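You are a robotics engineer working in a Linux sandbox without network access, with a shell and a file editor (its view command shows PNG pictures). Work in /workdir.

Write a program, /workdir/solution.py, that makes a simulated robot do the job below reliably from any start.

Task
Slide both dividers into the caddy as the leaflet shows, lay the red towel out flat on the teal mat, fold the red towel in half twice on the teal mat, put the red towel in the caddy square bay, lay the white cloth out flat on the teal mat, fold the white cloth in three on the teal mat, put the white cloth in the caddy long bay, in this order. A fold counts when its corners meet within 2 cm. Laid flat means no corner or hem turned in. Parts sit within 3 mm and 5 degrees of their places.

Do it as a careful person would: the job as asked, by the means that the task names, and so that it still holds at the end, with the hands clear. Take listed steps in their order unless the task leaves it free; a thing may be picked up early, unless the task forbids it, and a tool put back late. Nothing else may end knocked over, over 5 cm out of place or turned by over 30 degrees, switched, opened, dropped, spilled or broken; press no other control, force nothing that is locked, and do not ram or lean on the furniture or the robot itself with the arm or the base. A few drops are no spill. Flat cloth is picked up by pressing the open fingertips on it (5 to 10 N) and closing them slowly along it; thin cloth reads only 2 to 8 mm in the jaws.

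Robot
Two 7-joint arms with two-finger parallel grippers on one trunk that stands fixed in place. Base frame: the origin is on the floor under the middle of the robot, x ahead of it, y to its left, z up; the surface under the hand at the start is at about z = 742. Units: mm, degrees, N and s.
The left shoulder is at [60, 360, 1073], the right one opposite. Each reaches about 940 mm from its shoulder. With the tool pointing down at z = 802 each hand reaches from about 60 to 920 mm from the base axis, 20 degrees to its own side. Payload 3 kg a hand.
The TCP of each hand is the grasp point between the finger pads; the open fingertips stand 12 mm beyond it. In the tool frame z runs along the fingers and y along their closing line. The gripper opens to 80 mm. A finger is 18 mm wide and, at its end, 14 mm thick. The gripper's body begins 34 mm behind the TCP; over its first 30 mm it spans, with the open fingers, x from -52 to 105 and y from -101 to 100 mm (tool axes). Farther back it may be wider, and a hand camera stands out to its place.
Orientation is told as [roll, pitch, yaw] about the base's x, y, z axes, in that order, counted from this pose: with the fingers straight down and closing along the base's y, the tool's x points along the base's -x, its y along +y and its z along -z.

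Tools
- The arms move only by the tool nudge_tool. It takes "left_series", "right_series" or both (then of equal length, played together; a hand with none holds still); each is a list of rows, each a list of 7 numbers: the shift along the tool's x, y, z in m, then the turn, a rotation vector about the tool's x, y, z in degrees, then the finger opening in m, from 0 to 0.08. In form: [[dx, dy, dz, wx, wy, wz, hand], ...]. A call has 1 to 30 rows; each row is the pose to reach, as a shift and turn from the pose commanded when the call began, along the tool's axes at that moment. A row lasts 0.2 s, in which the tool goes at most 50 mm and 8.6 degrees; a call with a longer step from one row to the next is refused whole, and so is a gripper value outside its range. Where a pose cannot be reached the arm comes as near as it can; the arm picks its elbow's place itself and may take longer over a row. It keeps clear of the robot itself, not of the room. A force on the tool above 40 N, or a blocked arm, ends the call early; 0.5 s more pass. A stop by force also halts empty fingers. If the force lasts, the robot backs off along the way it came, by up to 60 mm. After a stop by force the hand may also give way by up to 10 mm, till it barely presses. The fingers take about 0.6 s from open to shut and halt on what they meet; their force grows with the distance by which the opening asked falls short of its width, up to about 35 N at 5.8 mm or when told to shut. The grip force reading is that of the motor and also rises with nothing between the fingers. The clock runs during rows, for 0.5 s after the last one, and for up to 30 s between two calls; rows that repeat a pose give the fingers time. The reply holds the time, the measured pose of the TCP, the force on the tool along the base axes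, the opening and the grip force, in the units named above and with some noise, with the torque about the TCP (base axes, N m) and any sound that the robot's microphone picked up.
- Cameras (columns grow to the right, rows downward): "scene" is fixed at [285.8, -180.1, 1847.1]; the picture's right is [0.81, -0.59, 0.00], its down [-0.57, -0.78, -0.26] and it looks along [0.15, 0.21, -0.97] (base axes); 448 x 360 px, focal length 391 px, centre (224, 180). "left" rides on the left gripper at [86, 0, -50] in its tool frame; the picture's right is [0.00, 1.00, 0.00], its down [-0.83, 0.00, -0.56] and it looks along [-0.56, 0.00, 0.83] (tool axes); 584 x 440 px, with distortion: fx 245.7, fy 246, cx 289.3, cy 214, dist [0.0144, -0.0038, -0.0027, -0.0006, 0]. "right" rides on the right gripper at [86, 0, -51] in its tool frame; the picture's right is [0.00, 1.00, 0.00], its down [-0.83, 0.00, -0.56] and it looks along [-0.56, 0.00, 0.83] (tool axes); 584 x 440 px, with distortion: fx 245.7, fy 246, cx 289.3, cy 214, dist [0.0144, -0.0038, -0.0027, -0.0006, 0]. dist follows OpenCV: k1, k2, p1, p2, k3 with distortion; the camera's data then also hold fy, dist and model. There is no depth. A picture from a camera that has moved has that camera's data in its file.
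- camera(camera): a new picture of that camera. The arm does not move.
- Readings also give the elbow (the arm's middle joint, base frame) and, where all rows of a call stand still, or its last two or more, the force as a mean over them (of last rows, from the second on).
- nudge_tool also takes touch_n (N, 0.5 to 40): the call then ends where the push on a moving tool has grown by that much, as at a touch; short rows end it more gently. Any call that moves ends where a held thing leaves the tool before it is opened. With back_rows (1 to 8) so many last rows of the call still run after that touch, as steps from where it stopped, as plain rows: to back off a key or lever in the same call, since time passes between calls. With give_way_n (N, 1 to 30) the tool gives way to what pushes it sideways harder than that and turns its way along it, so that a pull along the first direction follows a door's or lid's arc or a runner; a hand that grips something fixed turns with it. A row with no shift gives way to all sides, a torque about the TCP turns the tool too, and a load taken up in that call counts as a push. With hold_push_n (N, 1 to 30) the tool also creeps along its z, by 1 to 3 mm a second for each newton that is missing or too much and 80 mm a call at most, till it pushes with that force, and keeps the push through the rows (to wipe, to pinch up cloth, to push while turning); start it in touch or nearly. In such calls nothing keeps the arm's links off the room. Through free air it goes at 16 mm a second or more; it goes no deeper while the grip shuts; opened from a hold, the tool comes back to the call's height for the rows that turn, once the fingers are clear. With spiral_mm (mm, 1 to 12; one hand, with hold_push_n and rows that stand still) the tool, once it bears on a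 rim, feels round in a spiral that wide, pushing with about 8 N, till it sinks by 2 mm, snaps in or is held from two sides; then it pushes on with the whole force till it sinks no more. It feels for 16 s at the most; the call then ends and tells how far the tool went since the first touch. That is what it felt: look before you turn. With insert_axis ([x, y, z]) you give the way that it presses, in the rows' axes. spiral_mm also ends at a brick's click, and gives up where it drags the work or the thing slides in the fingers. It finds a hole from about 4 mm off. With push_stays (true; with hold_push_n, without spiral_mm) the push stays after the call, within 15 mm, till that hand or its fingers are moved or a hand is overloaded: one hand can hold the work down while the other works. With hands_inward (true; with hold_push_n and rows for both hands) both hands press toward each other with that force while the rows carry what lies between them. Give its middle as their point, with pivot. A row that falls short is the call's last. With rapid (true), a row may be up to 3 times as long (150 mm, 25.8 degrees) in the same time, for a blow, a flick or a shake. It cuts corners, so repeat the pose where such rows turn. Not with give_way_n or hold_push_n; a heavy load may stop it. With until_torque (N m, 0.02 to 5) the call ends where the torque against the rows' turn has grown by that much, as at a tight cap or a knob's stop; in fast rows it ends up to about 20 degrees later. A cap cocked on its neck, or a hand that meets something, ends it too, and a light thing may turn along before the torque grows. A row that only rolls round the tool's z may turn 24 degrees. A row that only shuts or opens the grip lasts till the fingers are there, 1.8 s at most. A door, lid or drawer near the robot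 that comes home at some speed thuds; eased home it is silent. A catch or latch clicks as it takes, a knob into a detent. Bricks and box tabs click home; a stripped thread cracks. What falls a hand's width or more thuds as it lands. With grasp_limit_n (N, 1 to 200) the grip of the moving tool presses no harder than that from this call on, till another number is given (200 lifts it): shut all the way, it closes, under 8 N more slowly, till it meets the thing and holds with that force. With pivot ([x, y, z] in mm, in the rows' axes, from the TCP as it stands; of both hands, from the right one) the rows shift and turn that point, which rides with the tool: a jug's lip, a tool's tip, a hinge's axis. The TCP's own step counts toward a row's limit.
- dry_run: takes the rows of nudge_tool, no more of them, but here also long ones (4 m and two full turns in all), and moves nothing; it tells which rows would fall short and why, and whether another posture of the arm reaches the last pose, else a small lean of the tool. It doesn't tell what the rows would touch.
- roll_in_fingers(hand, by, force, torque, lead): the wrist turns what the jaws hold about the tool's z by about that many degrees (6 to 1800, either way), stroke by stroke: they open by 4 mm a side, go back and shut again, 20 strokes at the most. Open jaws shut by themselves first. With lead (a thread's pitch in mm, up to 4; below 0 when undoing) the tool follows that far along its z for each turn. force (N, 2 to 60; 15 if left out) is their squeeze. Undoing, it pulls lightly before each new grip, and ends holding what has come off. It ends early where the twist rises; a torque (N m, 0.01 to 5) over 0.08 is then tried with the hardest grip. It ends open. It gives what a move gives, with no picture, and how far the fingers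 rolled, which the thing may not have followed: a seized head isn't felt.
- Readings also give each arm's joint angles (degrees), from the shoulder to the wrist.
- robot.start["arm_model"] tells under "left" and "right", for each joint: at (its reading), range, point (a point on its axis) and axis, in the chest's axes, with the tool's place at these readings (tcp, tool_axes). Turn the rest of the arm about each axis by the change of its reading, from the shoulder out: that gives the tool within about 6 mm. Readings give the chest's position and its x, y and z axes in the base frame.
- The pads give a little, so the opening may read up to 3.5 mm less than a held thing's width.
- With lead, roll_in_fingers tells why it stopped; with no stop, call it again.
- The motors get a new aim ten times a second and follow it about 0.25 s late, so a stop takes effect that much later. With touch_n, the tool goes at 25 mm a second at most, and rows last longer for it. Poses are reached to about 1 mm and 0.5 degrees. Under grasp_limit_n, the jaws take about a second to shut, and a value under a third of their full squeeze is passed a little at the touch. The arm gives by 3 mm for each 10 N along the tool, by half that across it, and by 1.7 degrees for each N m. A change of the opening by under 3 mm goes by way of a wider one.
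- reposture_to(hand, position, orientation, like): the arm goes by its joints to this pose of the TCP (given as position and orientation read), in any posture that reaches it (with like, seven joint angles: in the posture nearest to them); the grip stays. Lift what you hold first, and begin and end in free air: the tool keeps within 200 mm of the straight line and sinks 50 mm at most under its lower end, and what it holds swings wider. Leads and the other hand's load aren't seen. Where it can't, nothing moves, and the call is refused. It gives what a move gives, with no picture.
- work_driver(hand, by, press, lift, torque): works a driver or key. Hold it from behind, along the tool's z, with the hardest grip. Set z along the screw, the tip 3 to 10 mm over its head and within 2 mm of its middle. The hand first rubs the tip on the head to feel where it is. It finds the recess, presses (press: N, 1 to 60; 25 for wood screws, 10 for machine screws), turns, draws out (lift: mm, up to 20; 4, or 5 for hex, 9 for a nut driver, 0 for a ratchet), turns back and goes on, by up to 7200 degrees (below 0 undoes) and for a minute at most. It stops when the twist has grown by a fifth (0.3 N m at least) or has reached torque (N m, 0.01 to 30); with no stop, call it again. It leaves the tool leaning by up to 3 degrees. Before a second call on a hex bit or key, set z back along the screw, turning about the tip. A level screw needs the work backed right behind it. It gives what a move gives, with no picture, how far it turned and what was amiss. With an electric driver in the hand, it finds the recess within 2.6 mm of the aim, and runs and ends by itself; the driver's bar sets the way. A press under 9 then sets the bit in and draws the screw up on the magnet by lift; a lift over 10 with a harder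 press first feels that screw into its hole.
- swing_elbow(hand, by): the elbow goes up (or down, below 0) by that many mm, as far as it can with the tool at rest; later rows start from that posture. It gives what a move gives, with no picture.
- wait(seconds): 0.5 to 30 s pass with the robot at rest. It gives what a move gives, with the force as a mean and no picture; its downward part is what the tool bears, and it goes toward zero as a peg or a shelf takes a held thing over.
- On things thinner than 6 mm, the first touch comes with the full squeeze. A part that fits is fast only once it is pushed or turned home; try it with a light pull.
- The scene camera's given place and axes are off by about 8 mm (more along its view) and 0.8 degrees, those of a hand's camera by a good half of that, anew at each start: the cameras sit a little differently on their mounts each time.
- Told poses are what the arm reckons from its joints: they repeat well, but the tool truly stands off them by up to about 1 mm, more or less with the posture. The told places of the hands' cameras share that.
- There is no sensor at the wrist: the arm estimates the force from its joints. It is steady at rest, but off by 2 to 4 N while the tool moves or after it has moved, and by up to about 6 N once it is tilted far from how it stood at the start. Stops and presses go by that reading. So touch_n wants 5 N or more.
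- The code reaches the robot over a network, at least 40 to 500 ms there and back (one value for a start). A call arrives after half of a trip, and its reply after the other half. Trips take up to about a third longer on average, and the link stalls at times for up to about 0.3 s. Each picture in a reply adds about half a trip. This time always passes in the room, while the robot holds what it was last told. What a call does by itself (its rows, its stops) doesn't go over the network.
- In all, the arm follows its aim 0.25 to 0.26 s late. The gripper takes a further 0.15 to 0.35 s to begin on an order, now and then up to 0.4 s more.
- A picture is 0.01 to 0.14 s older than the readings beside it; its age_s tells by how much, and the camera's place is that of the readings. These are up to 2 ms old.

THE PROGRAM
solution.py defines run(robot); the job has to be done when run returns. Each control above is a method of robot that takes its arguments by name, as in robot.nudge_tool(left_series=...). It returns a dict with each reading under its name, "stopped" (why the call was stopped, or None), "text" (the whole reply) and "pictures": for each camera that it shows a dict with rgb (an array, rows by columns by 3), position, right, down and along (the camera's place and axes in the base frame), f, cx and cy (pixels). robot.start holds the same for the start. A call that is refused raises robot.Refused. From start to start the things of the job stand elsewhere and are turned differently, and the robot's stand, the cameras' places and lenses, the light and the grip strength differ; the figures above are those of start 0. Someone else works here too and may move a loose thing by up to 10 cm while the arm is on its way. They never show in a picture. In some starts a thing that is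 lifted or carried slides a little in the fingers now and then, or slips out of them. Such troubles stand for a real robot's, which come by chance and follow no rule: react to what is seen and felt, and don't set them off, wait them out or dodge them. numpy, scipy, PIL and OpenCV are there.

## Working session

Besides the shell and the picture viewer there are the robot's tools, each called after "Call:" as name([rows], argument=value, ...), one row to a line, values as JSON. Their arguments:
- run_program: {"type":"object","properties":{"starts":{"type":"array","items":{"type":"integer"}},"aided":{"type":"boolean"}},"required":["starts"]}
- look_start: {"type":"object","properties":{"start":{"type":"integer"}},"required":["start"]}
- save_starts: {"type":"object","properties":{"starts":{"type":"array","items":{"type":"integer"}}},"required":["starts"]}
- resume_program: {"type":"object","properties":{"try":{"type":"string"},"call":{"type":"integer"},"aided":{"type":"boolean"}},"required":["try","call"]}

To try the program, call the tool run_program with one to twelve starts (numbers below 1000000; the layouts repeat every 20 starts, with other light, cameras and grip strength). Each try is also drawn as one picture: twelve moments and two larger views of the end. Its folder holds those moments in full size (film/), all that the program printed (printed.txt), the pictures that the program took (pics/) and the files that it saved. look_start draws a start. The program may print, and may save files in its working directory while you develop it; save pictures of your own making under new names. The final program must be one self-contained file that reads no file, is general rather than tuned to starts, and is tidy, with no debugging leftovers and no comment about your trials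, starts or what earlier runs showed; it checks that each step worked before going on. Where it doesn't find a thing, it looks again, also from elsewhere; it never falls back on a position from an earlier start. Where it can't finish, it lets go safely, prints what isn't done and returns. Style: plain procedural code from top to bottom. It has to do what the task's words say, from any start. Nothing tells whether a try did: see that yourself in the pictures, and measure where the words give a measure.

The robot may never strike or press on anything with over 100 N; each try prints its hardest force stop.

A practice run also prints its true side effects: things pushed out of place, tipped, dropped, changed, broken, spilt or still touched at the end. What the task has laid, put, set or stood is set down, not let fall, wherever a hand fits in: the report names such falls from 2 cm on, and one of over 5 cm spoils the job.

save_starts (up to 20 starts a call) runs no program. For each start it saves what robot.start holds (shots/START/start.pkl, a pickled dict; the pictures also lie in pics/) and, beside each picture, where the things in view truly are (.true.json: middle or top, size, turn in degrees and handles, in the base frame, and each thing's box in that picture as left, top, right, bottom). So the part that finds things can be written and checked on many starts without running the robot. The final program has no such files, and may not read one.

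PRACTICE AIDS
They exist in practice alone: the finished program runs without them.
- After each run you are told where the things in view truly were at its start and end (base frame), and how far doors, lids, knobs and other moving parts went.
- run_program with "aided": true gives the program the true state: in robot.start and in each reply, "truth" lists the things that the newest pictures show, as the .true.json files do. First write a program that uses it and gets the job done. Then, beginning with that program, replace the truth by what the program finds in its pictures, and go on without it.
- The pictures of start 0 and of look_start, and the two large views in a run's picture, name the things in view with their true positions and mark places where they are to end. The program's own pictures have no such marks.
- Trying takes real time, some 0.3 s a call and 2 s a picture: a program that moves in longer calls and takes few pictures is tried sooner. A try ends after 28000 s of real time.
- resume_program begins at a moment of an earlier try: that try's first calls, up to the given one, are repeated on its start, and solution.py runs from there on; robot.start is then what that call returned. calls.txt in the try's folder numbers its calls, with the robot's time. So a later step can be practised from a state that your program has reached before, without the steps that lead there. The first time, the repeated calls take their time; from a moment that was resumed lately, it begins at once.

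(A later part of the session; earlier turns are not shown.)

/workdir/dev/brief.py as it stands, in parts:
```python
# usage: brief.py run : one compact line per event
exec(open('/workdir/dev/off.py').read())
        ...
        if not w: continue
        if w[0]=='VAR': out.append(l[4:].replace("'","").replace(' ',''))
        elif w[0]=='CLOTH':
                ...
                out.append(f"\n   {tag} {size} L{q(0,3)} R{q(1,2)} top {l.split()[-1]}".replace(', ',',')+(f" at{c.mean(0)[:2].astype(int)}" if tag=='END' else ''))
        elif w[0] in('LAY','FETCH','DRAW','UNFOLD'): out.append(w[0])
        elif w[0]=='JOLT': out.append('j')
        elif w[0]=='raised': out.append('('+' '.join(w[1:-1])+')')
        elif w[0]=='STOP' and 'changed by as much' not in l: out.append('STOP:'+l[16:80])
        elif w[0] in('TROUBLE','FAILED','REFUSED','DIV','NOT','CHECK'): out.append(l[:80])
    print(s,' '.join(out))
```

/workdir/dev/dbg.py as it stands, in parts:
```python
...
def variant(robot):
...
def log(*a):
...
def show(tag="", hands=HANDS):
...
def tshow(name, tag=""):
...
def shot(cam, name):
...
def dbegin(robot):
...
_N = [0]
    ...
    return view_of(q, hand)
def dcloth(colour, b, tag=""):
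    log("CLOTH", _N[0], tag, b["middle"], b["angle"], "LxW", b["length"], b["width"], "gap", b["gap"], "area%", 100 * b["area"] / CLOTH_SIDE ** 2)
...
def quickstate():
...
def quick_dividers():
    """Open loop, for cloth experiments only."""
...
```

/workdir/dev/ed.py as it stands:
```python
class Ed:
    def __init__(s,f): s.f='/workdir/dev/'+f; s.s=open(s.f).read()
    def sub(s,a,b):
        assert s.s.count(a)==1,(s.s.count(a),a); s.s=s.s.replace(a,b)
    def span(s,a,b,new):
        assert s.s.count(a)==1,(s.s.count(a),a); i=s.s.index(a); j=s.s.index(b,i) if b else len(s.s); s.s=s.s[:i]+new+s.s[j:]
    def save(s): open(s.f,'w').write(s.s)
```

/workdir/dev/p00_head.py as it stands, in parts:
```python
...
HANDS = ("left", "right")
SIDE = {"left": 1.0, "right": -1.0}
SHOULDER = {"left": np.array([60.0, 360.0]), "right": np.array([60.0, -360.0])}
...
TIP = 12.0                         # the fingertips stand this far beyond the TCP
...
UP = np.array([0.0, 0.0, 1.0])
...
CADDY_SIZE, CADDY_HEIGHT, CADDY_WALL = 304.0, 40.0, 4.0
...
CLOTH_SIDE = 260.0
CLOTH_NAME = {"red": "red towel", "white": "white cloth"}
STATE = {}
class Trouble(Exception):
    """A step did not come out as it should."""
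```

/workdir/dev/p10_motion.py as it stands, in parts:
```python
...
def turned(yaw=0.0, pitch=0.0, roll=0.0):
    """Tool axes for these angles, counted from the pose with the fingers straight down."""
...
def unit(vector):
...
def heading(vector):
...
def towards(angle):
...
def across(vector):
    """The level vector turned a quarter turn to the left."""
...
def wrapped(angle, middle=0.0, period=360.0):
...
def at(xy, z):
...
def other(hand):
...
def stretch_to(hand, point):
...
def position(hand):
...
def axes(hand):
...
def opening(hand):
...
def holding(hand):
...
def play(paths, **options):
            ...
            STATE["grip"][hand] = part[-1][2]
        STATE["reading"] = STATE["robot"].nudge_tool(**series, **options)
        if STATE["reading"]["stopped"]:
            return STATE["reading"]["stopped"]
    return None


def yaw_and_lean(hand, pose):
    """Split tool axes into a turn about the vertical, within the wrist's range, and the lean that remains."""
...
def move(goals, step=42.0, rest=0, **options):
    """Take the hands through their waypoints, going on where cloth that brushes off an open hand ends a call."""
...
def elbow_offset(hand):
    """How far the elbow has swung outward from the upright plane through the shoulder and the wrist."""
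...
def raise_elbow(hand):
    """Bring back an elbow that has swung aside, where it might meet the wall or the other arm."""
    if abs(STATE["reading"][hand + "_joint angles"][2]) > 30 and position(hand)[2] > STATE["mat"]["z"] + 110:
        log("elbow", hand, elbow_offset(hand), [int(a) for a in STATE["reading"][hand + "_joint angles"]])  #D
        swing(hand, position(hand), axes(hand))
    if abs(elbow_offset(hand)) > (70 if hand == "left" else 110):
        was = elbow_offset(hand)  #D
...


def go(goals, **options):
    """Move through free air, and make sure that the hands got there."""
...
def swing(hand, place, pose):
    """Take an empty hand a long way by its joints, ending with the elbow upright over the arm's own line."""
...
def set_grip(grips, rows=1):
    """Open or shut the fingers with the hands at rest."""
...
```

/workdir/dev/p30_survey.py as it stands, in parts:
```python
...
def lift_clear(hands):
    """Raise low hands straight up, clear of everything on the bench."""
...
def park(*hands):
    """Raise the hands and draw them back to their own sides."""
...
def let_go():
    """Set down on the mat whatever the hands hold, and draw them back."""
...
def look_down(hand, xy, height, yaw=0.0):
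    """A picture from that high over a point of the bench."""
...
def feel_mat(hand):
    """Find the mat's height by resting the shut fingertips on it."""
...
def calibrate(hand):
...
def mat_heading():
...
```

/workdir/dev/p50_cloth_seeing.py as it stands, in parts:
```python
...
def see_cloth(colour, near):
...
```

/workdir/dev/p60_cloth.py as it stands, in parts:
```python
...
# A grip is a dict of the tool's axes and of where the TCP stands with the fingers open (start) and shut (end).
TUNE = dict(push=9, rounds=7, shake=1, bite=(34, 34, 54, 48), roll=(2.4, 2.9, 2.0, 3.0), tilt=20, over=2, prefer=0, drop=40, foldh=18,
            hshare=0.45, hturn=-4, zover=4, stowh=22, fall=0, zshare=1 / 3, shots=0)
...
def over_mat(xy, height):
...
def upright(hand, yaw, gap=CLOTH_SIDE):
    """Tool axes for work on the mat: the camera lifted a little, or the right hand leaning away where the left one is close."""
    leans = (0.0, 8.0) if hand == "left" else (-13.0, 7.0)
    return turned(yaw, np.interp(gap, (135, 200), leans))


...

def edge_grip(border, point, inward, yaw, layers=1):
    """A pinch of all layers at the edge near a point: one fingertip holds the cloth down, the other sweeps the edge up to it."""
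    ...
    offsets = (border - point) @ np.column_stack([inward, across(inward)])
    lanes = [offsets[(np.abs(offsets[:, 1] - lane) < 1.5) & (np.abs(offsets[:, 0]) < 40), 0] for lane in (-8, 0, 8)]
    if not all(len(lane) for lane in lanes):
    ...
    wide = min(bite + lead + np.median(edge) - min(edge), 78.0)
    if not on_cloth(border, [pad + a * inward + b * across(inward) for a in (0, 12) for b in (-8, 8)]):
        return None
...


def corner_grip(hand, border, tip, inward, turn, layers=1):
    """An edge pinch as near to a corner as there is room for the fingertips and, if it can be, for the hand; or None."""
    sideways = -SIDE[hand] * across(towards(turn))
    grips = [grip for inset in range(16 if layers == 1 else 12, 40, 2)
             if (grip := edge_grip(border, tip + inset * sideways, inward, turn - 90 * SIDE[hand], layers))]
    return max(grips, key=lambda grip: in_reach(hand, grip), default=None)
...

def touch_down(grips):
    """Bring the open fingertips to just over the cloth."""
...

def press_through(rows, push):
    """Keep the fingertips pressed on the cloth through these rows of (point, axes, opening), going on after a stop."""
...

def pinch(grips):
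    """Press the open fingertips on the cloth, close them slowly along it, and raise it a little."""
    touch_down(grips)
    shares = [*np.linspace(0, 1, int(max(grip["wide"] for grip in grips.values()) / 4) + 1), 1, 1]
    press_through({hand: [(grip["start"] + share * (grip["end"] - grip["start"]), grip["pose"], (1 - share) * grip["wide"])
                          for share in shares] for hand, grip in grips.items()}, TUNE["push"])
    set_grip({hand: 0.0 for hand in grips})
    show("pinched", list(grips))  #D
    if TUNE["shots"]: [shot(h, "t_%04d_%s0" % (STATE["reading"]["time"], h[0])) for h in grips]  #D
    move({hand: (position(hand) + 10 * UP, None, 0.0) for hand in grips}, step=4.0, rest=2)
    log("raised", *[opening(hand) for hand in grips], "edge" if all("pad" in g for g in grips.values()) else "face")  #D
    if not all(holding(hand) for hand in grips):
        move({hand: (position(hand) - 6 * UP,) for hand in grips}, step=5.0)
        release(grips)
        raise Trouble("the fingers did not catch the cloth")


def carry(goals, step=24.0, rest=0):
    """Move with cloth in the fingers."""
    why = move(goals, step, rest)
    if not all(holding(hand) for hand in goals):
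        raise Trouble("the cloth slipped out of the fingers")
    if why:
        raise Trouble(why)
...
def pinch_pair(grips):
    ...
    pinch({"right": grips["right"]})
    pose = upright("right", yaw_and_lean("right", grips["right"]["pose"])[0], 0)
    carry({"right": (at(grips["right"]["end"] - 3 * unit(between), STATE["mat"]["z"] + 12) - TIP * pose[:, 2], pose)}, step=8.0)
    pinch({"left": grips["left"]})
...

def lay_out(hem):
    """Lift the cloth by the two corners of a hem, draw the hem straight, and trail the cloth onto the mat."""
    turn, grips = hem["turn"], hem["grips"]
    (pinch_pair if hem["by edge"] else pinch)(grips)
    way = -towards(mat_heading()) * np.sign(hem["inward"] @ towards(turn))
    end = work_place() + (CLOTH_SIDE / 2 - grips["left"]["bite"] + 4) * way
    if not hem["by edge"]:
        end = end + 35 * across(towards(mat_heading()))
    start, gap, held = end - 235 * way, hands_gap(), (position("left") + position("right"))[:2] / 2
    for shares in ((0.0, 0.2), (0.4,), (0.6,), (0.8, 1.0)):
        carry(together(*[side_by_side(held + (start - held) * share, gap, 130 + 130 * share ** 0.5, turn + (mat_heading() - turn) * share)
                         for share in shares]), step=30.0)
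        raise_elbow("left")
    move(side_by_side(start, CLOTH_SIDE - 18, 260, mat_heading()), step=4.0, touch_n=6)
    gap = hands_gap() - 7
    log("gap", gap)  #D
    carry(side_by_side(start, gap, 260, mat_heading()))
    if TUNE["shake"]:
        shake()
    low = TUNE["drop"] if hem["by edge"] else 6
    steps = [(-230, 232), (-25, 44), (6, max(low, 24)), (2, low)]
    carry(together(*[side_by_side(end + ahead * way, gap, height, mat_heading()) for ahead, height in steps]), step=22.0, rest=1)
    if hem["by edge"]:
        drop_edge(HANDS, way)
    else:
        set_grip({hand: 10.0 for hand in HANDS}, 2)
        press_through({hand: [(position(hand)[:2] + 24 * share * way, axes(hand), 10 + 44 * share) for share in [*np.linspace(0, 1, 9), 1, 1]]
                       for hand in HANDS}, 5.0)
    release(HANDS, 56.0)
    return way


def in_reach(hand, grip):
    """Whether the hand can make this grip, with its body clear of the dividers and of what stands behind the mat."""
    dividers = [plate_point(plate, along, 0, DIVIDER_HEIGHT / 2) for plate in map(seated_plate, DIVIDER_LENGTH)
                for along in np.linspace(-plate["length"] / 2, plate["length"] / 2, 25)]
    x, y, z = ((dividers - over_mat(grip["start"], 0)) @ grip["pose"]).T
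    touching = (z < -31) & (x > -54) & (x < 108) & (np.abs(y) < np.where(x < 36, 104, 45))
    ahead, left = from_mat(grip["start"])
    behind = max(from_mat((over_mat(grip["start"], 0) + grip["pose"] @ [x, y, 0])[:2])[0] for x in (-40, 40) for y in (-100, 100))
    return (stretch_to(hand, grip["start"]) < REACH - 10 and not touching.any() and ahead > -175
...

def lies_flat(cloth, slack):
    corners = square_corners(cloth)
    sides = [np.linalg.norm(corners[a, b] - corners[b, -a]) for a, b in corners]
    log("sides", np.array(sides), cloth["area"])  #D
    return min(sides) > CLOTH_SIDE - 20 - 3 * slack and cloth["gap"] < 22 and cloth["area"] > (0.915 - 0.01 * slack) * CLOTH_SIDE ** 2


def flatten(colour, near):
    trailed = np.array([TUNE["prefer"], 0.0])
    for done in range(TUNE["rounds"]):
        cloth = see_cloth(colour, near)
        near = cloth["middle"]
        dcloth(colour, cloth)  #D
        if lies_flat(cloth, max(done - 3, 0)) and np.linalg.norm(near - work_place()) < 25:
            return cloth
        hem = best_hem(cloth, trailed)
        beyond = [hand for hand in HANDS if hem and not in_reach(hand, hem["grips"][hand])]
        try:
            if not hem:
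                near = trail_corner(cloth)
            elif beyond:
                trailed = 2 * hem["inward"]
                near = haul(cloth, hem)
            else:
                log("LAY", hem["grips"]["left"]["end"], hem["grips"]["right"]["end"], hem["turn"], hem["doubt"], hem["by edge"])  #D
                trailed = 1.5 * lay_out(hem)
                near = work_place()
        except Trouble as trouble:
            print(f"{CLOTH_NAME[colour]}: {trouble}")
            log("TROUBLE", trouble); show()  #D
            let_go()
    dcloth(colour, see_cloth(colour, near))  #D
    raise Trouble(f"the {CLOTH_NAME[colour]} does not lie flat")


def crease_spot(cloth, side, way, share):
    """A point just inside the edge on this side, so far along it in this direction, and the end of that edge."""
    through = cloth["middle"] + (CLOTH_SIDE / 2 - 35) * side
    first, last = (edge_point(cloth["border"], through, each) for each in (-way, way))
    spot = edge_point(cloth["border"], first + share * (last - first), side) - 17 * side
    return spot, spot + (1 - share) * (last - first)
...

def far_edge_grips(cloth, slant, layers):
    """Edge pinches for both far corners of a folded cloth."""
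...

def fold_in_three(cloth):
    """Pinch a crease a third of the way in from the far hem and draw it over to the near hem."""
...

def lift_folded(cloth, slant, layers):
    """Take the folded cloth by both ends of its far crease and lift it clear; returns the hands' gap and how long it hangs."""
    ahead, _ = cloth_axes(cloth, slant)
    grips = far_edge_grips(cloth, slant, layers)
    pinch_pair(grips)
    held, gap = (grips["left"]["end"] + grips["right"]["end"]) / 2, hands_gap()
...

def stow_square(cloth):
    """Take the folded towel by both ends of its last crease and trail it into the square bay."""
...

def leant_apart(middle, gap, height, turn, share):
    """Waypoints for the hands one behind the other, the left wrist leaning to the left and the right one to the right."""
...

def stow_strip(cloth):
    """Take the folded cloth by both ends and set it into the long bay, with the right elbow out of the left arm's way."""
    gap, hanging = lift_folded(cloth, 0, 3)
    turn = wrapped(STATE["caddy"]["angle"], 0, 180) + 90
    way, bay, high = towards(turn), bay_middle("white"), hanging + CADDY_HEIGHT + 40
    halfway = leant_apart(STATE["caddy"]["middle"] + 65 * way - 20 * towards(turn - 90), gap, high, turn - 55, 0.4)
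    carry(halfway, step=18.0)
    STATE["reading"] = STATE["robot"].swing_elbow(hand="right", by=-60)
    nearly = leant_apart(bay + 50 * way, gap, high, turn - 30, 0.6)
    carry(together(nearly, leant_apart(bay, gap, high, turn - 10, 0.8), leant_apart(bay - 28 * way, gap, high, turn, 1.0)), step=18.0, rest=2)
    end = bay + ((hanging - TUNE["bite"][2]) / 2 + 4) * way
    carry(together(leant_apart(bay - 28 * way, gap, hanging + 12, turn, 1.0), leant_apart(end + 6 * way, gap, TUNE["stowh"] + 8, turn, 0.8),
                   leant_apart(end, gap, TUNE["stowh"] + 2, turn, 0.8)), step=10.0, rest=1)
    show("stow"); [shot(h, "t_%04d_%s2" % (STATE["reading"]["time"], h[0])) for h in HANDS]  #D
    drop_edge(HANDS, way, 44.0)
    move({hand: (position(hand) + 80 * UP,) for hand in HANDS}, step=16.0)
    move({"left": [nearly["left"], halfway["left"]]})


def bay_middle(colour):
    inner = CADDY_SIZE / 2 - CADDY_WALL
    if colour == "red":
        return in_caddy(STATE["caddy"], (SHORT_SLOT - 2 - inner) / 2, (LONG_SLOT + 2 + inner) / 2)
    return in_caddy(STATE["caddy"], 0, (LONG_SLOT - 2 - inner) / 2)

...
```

```bash
cd /workdir/dev; cp p60_cloth.py old_p60_g.txt; python3 - <<'E'
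from ed import Ed
e=Ed('p10_motion.py')
e.span('''    if abs(STATE["reading"][hand + "_joint angles"][2]) > 30 and''','''    if abs(elbow_offset(hand)) > (70''','')
e.sub('''        STATE["reading"] = STATE["robot"].nudge_tool(**series, **options)
''','''        STATE["reading"] = STATE["robot"].nudge_tool(**series, **options)
        watch_arm()  #D
''')
e.save()
e=Ed('dbg.py')
e.sub('def dcloth(','''def watch_arm():
    j = np.radians(STATE["reading"]["left_joint angles"]); m = 316 * np.sin(-j[1]) * np.sin(j[0])
    if m > 105: log("WALL", int(m), position("left").astype(int).tolist(), np.degrees(j).astype(int).tolist())
def dcloth(''')
e.save()
e=Ed('p60_cloth.py')
e.span('TUNE = dict(','SLANT = ','''TUNE = dict(push=9, rounds=7, bite=(34, 34, 48, 48), roll=(2.4, 2.9, 2.0, 3.0), tilt=10, over=0, prefer=0, drop=40, foldh=18, flip=0,
            hshare=0.45, hturn=-4, zover=4, stowh=24, fall=1, zshare=0.345, shots=0, insets=(13, 6), stow=1, good=0.92)
''')
e.sub('''    leans = (0.0, 8.0) if hand == "left" else (-13.0, 7.0)
    return turned(yaw, np.interp(gap, (135, 200), leans))''','''    leans = (-5, 0, 0, 8) if hand == "left" else (-16, -13, -13, 7)
    return turned(yaw, np.interp(gap, (96, 106, 135, 200), leans))''')
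e.sub('''def edge_grip(border, point, inward, yaw, layers=1):''','''def edge_grip(border, point, inward, yaw, layers=1, breadth=8.0):''')
e.sub('for lane in (-8, 0, 8)]','for lane in (-breadth, 0, breadth)]')
e.sub('for a in (0, 12) for b in (-8, 8)]','for a in (0, 12) for b in (-breadth, breadth)]')
e.sub('''def corner_grip(hand, border, tip, inward, turn, layers=1):''','''def corner_grip(hand, border, tip, inward, turn):''')
e.sub('''range(16 if layers == 1 else 12, 40, 2)
             if (grip := edge_grip(border, tip + inset * sideways, inward, turn - 90 * SIDE[hand], layers))]''','''range(16, 40, 2)
             if (grip := edge_grip(border, tip + inset * sideways, inward, turn - 90 * SIDE[hand]))]''')
e.span('def touch_down(grips):','def press_through','''def hover_over(grips):
    """Bring the open hands over their grips from outside, leant away from a near shoulder so that no elbow swings aside."""
    hovers = {}
    for hand, grip in grips.items():
        between = grip["start"] - (grips[other(hand)]["start"] if len(grips) == 2 else position(other(hand))[:2])
        spot = grip["start"] + unit(between) * max(210 - np.linalg.norm(between), 0) / 2
        lean = np.interp(stretch_to(hand, spot), (350, 450), (22, 0))
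        hovers[hand] = [(over_mat(xy, height), leaning(grip["pose"], unit(spot - SHOULDER[hand]), share * lean), grip["wide"])
                        for xy, height, share in ((spot, 150, 1.0), (spot, 90, 0.9), (grip["start"], 36, 0.2))]
    lift_clear(grips)
    for hand, points in hovers.items():
        swing(hand, *points[0][:2])
    go({hand: points[:2] for hand, points in hovers.items()})
    go({hand: points[2] for hand, points in hovers.items()}, step=25.0, rest=1)


''')
e.span('def pinch(grips):','def carry(','''def pinch(grips):
    """Press the open fingertips on the cloth, close them slowly along it, and raise it a little; an empty hand tries again."""
    hover_over(grips)
    empty = grips
    for _ in range(3):
        move({hand: (over_mat(grip["start"], 7), grip["pose"]) for hand, grip in empty.items()}, step=5.0, touch_n=12)
        shares = [*np.linspace(0, 1, int(max(grip["wide"] for grip in empty.values()) / 4) + 1), 1, 1]
        press_through({hand: [(grip["start"] + share * (grip["end"] - grip["start"]), grip["pose"], (1 - share) * grip["wide"])
                              for share in shares] for hand, grip in empty.items()}, TUNE["push"])
        set_grip({hand: 0.0 for hand in empty})
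        show("pinched", list(empty))  #D
        if TUNE["shots"]: [shot(h, "t_%04d_%s0" % (STATE["reading"]["time"], h[0])) for h in empty]  #D
        move({hand: (position(hand) + 10 * UP, None, 0.0) for hand in empty}, step=4.0, rest=2)
        log("raised", *[opening(hand) for hand in empty], "edge" if all("pad" in g for g in grips.values()) else "face")  #D
        empty = {hand: grip for hand, grip in empty.items() if not holding(hand)}
        if not empty:
            return
        move({hand: (over_mat(grip["start"], 24), None, grip["wide"]) for hand, grip in empty.items()}, step=10.0, rest=3)
    release(grips)
    raise Trouble("the fingers did not catch the cloth")


''')
e.sub('''    pose = upright("right", yaw_and_lean("right", grips["right"]["pose"])[0], 0)
''','''    pose = turned(yaw_and_lean("right", grips["right"]["pose"])[0], -18)
''')
e.span('def lay_out(hem):','def in_reach','''def lay_out(hem):
    """Lift the cloth by the two corners of a hem, draw the hem straight, and trail the cloth onto the mat."""
    turn, grips = hem["turn"], hem["grips"]
    (pinch_pair if hem["by edge"] else pinch)(grips)
    way = -towards(mat_heading()) * np.sign(hem["inward"] @ towards(turn))
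    if TUNE["flip"] and hem["by edge"] and way[0] > 0: way = -way
    end = work_place() + (CLOTH_SIDE / 2 - grips["left"]["bite"] + 4) * way + 14 * towards(mat_heading())
    if not hem["by edge"]:
        end = end + 35 * across(towards(mat_heading()))
    start, gap = end - 228 * way, hands_gap()
    held = (position("left") + position("right"))[:2] / 2
    lifted, wider = held + 75 * hem["inward"], max(gap, 150.0)
    carry(together(side_by_side(held + 45 * hem["inward"], gap, 55, turn), side_by_side(lifted, gap, 130, turn)), step=30.0)
    for share in (0.3, 0.65, 1.0):
        carry(side_by_side(lifted + (start - lifted) * share, wider, 130 + 130 * share ** 0.5, turn + (mat_heading() - turn) * share), step=30.0)
        raise_elbow("left")
    move(side_by_side(start, CLOTH_SIDE - 18, 260, mat_heading()), step=4.0, touch_n=6)
    gap = hands_gap() - 7
    log("gap", gap)  #D
    carry(side_by_side(start, gap, 260, mat_heading()))
    shake()
    low = TUNE["drop"] if hem["by edge"] else 6
    steps = [(-226, 232), (-25, max(low, 44)), (6, max(low, 24)), (2, low)]
    carry(together(*[side_by_side(end + ahead * way, gap, height, mat_heading()) for ahead, height in steps]), step=22.0, rest=1)
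    if hem["by edge"]:
        drop_edge(HANDS, way)
    else:
        set_grip({hand: 10.0 for hand in HANDS}, 2)
        press_through({hand: [(position(hand)[:2] + 24 * share * way, axes(hand), 10 + 44 * share) for share in [*np.linspace(0, 1, 9), 1, 1]]
                       for hand in HANDS}, 5.0)
    release(HANDS, 56.0)
    return way


def draw_smooth(cloth, way):
    """Press on the two corners on this side and slide the cloth a little that way, which unrolls a hem tucked under at the other."""
    corners, (ahead, left) = square_corners(cloth), cloth_axes(cloth)
    grips = {hand: dict(face_grip(corners[np.sign(way @ ahead), SIDE[hand]] - 36 * way - 30 * SIDE[hand] * left,
                                  upright(hand, heading(ahead) - 90 * SIDE[hand])), wide=6.0) for hand in HANDS}
    hover_over(grips)
    move({hand: (over_mat(grip["start"], 7), grip["pose"]) for hand, grip in grips.items()}, step=5.0, touch_n=12)
    press_through({hand: [(grip["start"] + share * (32 * way + 2 * SIDE[hand] * left), grip["pose"], 6.0) for share in np.linspace(0, 1, 9)]
                   for hand, grip in grips.items()}, 6.0)
    lift_clear(HANDS)
    return cloth["middle"] + 28 * way


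''')
e.span('def lies_flat(','def crease_spot','''def lies_flat(cloth, slack):
    corners = square_corners(cloth)
    sides = [np.linalg.norm(corners[a, b] - corners[b, -a]) for a, b in corners]
    log("sides", np.array(sides), cloth["area"])  #D
    return min(sides) > CLOTH_SIDE - 30 and cloth["gap"] < 23 and cloth["area"] > (TUNE["good"] - 0.02 * slack) * CLOTH_SIDE ** 2


def flatten(colour, near):
    trailed, laid, slack = np.array([TUNE["prefer"], 0.0]), False, 0
    for done in range(TUNE["rounds"]):
        cloth = see_cloth(colour, near)
        near = cloth["middle"]
        dcloth(colour, cloth)  #D
        if lies_flat(cloth, slack) and np.linalg.norm(near - work_place()) < 35:
            return cloth
        hem = best_hem(cloth, trailed)
        beyond = [hand for hand in HANDS if hem and not in_reach(hand, hem["grips"][hand])]
        try:
            if laid and cloth["area"] > 0.8 * CLOTH_SIDE ** 2 and cloth["gap"] < 35:
                log("SMOOTH")  #D
                laid, slack = False, slack + 1
                near = draw_smooth(cloth, -unit(trailed))
            elif not hem:
                near = trail_corner(cloth)
            elif beyond:
                trailed = 2 * hem["inward"]
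                near = haul(cloth, hem)
            else:
                log("LAY", hem["grips"]["left"]["end"], hem["grips"]["right"]["end"], hem["turn"], hem["doubt"], hem["by edge"])  #D
                trailed, laid = 1.5 * lay_out(hem), hem["by edge"]
                near = work_place()
        except Trouble as trouble:
            print(f"{CLOTH_NAME[colour]}: {trouble}")
            log("TROUBLE", trouble); show()  #D
            let_go()
    cloth = see_cloth(colour, near); dcloth(colour, cloth)  #D
    if cloth["area"] > 0.84 * CLOTH_SIDE ** 2: return cloth  #D
    raise Trouble(f"the {CLOTH_NAME[colour]} does not lie flat")


''')
e.span('def far_edge_grips','def fold_in_three','''def far_edge_grips(cloth, slant, layers, insets):
    """Edge pinches for both far corners of a folded cloth, so far in from its left and right sides."""
    (ahead, left), border, grips = cloth_axes(cloth, slant), cloth["border"], {}
    row = edge_point(border, cloth["middle"], ahead) - 32 * ahead
    for hand, inset in zip(HANDS, insets):
        spot = edge_point(border, row, SIDE[hand] * left) - inset * SIDE[hand] * left
        grips[hand] = edge_grip(border, spot + 32 * ahead, -ahead, heading(ahead) - 90 * SIDE[hand], layers, min(inset - 4, 8))
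    if not all(grips.values()) or np.linalg.norm(grips["left"]["end"] - grips["right"]["end"]) < 90:
        log("GRIPS", grips)  #D
        raise Trouble("there is no room for both hands on the edge")
    log("GRIPS", grips["left"]["end"], grips["right"]["end"], np.linalg.norm(grips["left"]["end"] - grips["right"]["end"]))  #D
    return grips


def fold_again(cloth):
    """Take the far end of the doubled cloth by both corners and lay it on the near end."""
    ahead, _ = cloth_axes(cloth, SLANT)
    grips = far_edge_grips(cloth, SLANT, 2, TUNE["insets"])
    pinch_pair(grips)
    goals, gap = {}, np.linalg.norm(grips["left"]["end"] - grips["right"]["end"])
    for hand, grip in grips.items():
        end = edge_point(cloth["border"], grip["end"], -ahead) + (grip["bite"] - TUNE["over"]) * ahead
        reach, goals[hand] = np.linalg.norm(end - grip["end"]) / 2, []
        for share, height, lean in ((0.12, 0.33 * reach, 0.2), (0.35, 0.58 * reach, 0.6), (0.55, 0.6 * reach, 0.9),
                                    (0.8, max(0.33 * reach + 8, TUNE["foldh"] + 8), 1), (0.97, TUNE["foldh"] + 4, 1), (1, TUNE["foldh"], 1)):
            pose = leaning(upright(hand, heading(ahead) - 90 * SIDE[hand], gap), -ahead, lean * TUNE["tilt"])
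            goals[hand].append((at(grip["end"] + share * (end - grip["end"]), STATE["mat"]["z"] + height) - TIP * pose[:, 2], pose))
    carry(goals, step=16.0, rest=1)
    show("fold2"); [shot(h, "t_%04d_%s2" % (STATE["reading"]["time"], h[0])) for h in HANDS]  #D
    if TUNE["fall"]:
        drop_edge(HANDS, -ahead)
    release(HANDS, 56.0 if TUNE["fall"] else 28.0)
    return cloth["middle"] - CLOTH_SIDE / 4 * ahead


''')
e.sub('def lift_folded(cloth, slant, layers):','def lift_folded(cloth, slant, layers, insets):')
e.sub('    grips = far_edge_grips(cloth, slant, layers)\n','    grips = far_edge_grips(cloth, slant, layers, insets)\n')
e.span('def stow_square','def leant_apart','''def leant_forward(middle, gap, height, turn, lean):
    poses = {hand: leaning(upright(hand, turn - 90 * SIDE[hand], gap), towards(turn), lean) for hand in HANDS}
    return {hand: (at(middle + SIDE[hand] * gap / 2 * across(towards(turn)), STATE["mat"]["z"] + height) - TIP * pose[:, 2], pose)
            for hand, pose in poses.items()}


def stow_square(cloth):
    """Take the folded towel by both ends of its last crease and trail it into the square bay."""
    gap, hanging = lift_folded(cloth, SLANT, 4, TUNE["insets"])
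    turn = wrapped(STATE["caddy"]["angle"], 0, 90)
    way, bay, low = TUNE["stow"] * towards(turn), bay_middle("red"), TUNE["stowh"]
    end = (hanging - TUNE["bite"][3]) / 2 + 8
    if TUNE["stow"] > 0:
        steps = [(-112, hanging + 75, 24), (-112, hanging + 18, 24), (-72, hanging + 12, 18), (-50, hanging - 8, 12), (end - 8, low + 10, 2), (end, low, 0)]
    else:
        steps = [(-120, hanging + 85, 0), (-120, hanging + 30, 0), (-72, hanging + 24, 0), (-50, hanging - 8, 0), (end - 8, low + 10, 0), (end, low, 0)]
    points = [leant_forward(bay + ahead * way, gap, height, turn, lean) for ahead, height, lean in steps]
    carry(points[0], step=18.0, rest=2)
    carry(together(*points[1:]), step=12.0, rest=1)
    show("stow"); [shot(h, "t_%04d_%s2" % (STATE["reading"]["time"], h[0])) for h in HANDS]  #D
    drop_edge(HANDS, way, 40.0)
    move({hand: (position(hand) + 90 * UP + at(30 * towards(turn), 0) * 0,) for hand in HANDS}, step=16.0)


''')
e.span('def stow_strip','def bay_middle','''def stow_strip(cloth):
    """Take the folded cloth by both ends and set it into the long bay, with the right elbow out of the left arm's way."""
    gap, hanging = lift_folded(cloth, 0, 3, (18, 18))
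    turn = wrapped(STATE["caddy"]["angle"], 0, 180) + 90
    left, bay, high, low = towards(turn), bay_middle("white"), hanging + CADDY_HEIGHT + 40, TUNE["stowh"]
    halfway = leant_apart(STATE["caddy"]["middle"] + 65 * left - 20 * towards(turn - 90), gap, high, turn - 55, 0.4)
    carry(halfway, step=18.0)
    STATE["reading"] = STATE["robot"].swing_elbow(hand="right", by=-60)
    nearly = leant_apart(bay + 50 * left, gap, high, turn - 30, 0.6)
    first, last = (-32, 18) if TUNE["stow"] > 0 else (32, -12)
    carry(together(nearly, leant_apart(bay, gap, high, turn - 10, 0.8), leant_apart(bay + first * left, gap, high, turn, 1.0)), step=18.0, rest=2)
    steps = [(0.0, hanging + 2, 1.0), (0.15, hanging - 3, 1.0), (0.65, hanging - 6, 0.9), (1.0, low, 0.8)]
    carry(together(*[leant_apart(bay + (first + share * (last - first)) * left, gap, max(height, low), turn, lean) for share, height, lean in steps]),
          step=8.0, rest=1)
    show("stow"); log("hanging", hanging); [shot(h, "t_%04d_%s2" % (STATE["reading"]["time"], h[0])) for h in HANDS]  #D
    if TUNE["stow"] > 0:
        set_grip({hand: 26.0 for hand in HANDS}, 2)
    else:
        drop_edge(HANDS, -left, 30.0)
    move({hand: (position(hand) + 80 * UP,) for hand in HANDS}, step=16.0)
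    move({"left": [nearly["left"], halfway["left"]]})


''')
e.save()
e=Ed('brief.py')
e.sub("('LAY','FETCH','DRAW','UNFOLD')","('LAY','FETCH','DRAW','UNFOLD','SMOOTH')")
e.sub("        elif w[0]=='JOLT'","        elif w[0]=='WALL': out.append('W'+w[1])\n        elif w[0]=='GRIPS': out.append('G'+w[-1][:5])\n        elif w[0]=='JOLT'")
e.sub("out.append(l[4:].replace(\"'\",\"\").replace(' ',''))","out.append('\\n  '+l[4:].replace(\"'\",\"\").replace(' ',''))")
e.sub("'FAILED','REFUSED',","'FAILED',")
e.save()
E
cat > e24.py <<'E'
def run(robot):
    dbegin(robot); v=variant(robot)
    k=[0,2,3,4,5,6,9,10,11,12,14,16].index(v)
    red=dict(prefer=1.0,rounds=4,good=0.925,**[dict(flip=0,drop=40),dict(flip=1,drop=24),dict(flip=1,drop=40)][k%3],
        **[dict(tilt=20,foldh=18,fall=0,over=0),dict(tilt=0,foldh=14,fall=1,over=0),dict(tilt=10,foldh=24,fall=1,over=0),dict(tilt=0,foldh=36,fall=1,over=-2)][k%4],
        stow=[1,-1][k//6], stowh=[24,32][k%2], insets=[(13,6),(10,6)][(k//2)%2])
    white=dict(prefer=0.0,rounds=4,good=0.925,flip=[0,0,0,1][k%4],drop=[40,40,48,36][k%4],stow=[1,-1][(k//3)%2],stowh=24,bite=(34,34,[48,44,48][k%3],48),shots=0)
    quickstate()
    try: quick_dividers()
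    except Trouble as t: log('DIV',t); set_grip({'left':40.0})
    feel_mat('left'); calibrate('left')
    for col,var in (('red',red),('white',white)):
        TUNE.update(var); log('VAR',col,{a:b for a,b in var.items() if a not in('prefer','rounds','good','shots')})
        try:
            (do_red if col=='red' else do_white)()
            park('left'); look_down('right',bay_middle(col),300); log('CLOTH',_N[0],'END',bay_middle(col)); tshow(CLOTH_NAME[col])
        except Trouble as t:
            print('FAILED',t); log('FAILED',t); show()
            if col=='red':
                try:
                    let_go(); c=see_cloth('red',work_place())
                    if c['middle'][1]>-140:
                        pinch({'left':dict(face_grip(c['middle'],turned(-45)),wide=70.0)})
                        move({"left": [(at(c['middle'],1000.0),), (np.array([450.0, -225.0, 1000.0]), turned(-45)), (np.array([450.0, -225.0, 830.0]),)]})
                        set_grip({"left": 60.0}); move({"left": (np.array([450.0, -225.0, 980.0]),)})
                except Trouble as t: log('FAILED',t); return
E
./mk.sh e24.py; python3 undefined.py
```

```text
TUNE missing set() unused set()
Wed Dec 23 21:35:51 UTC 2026
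```

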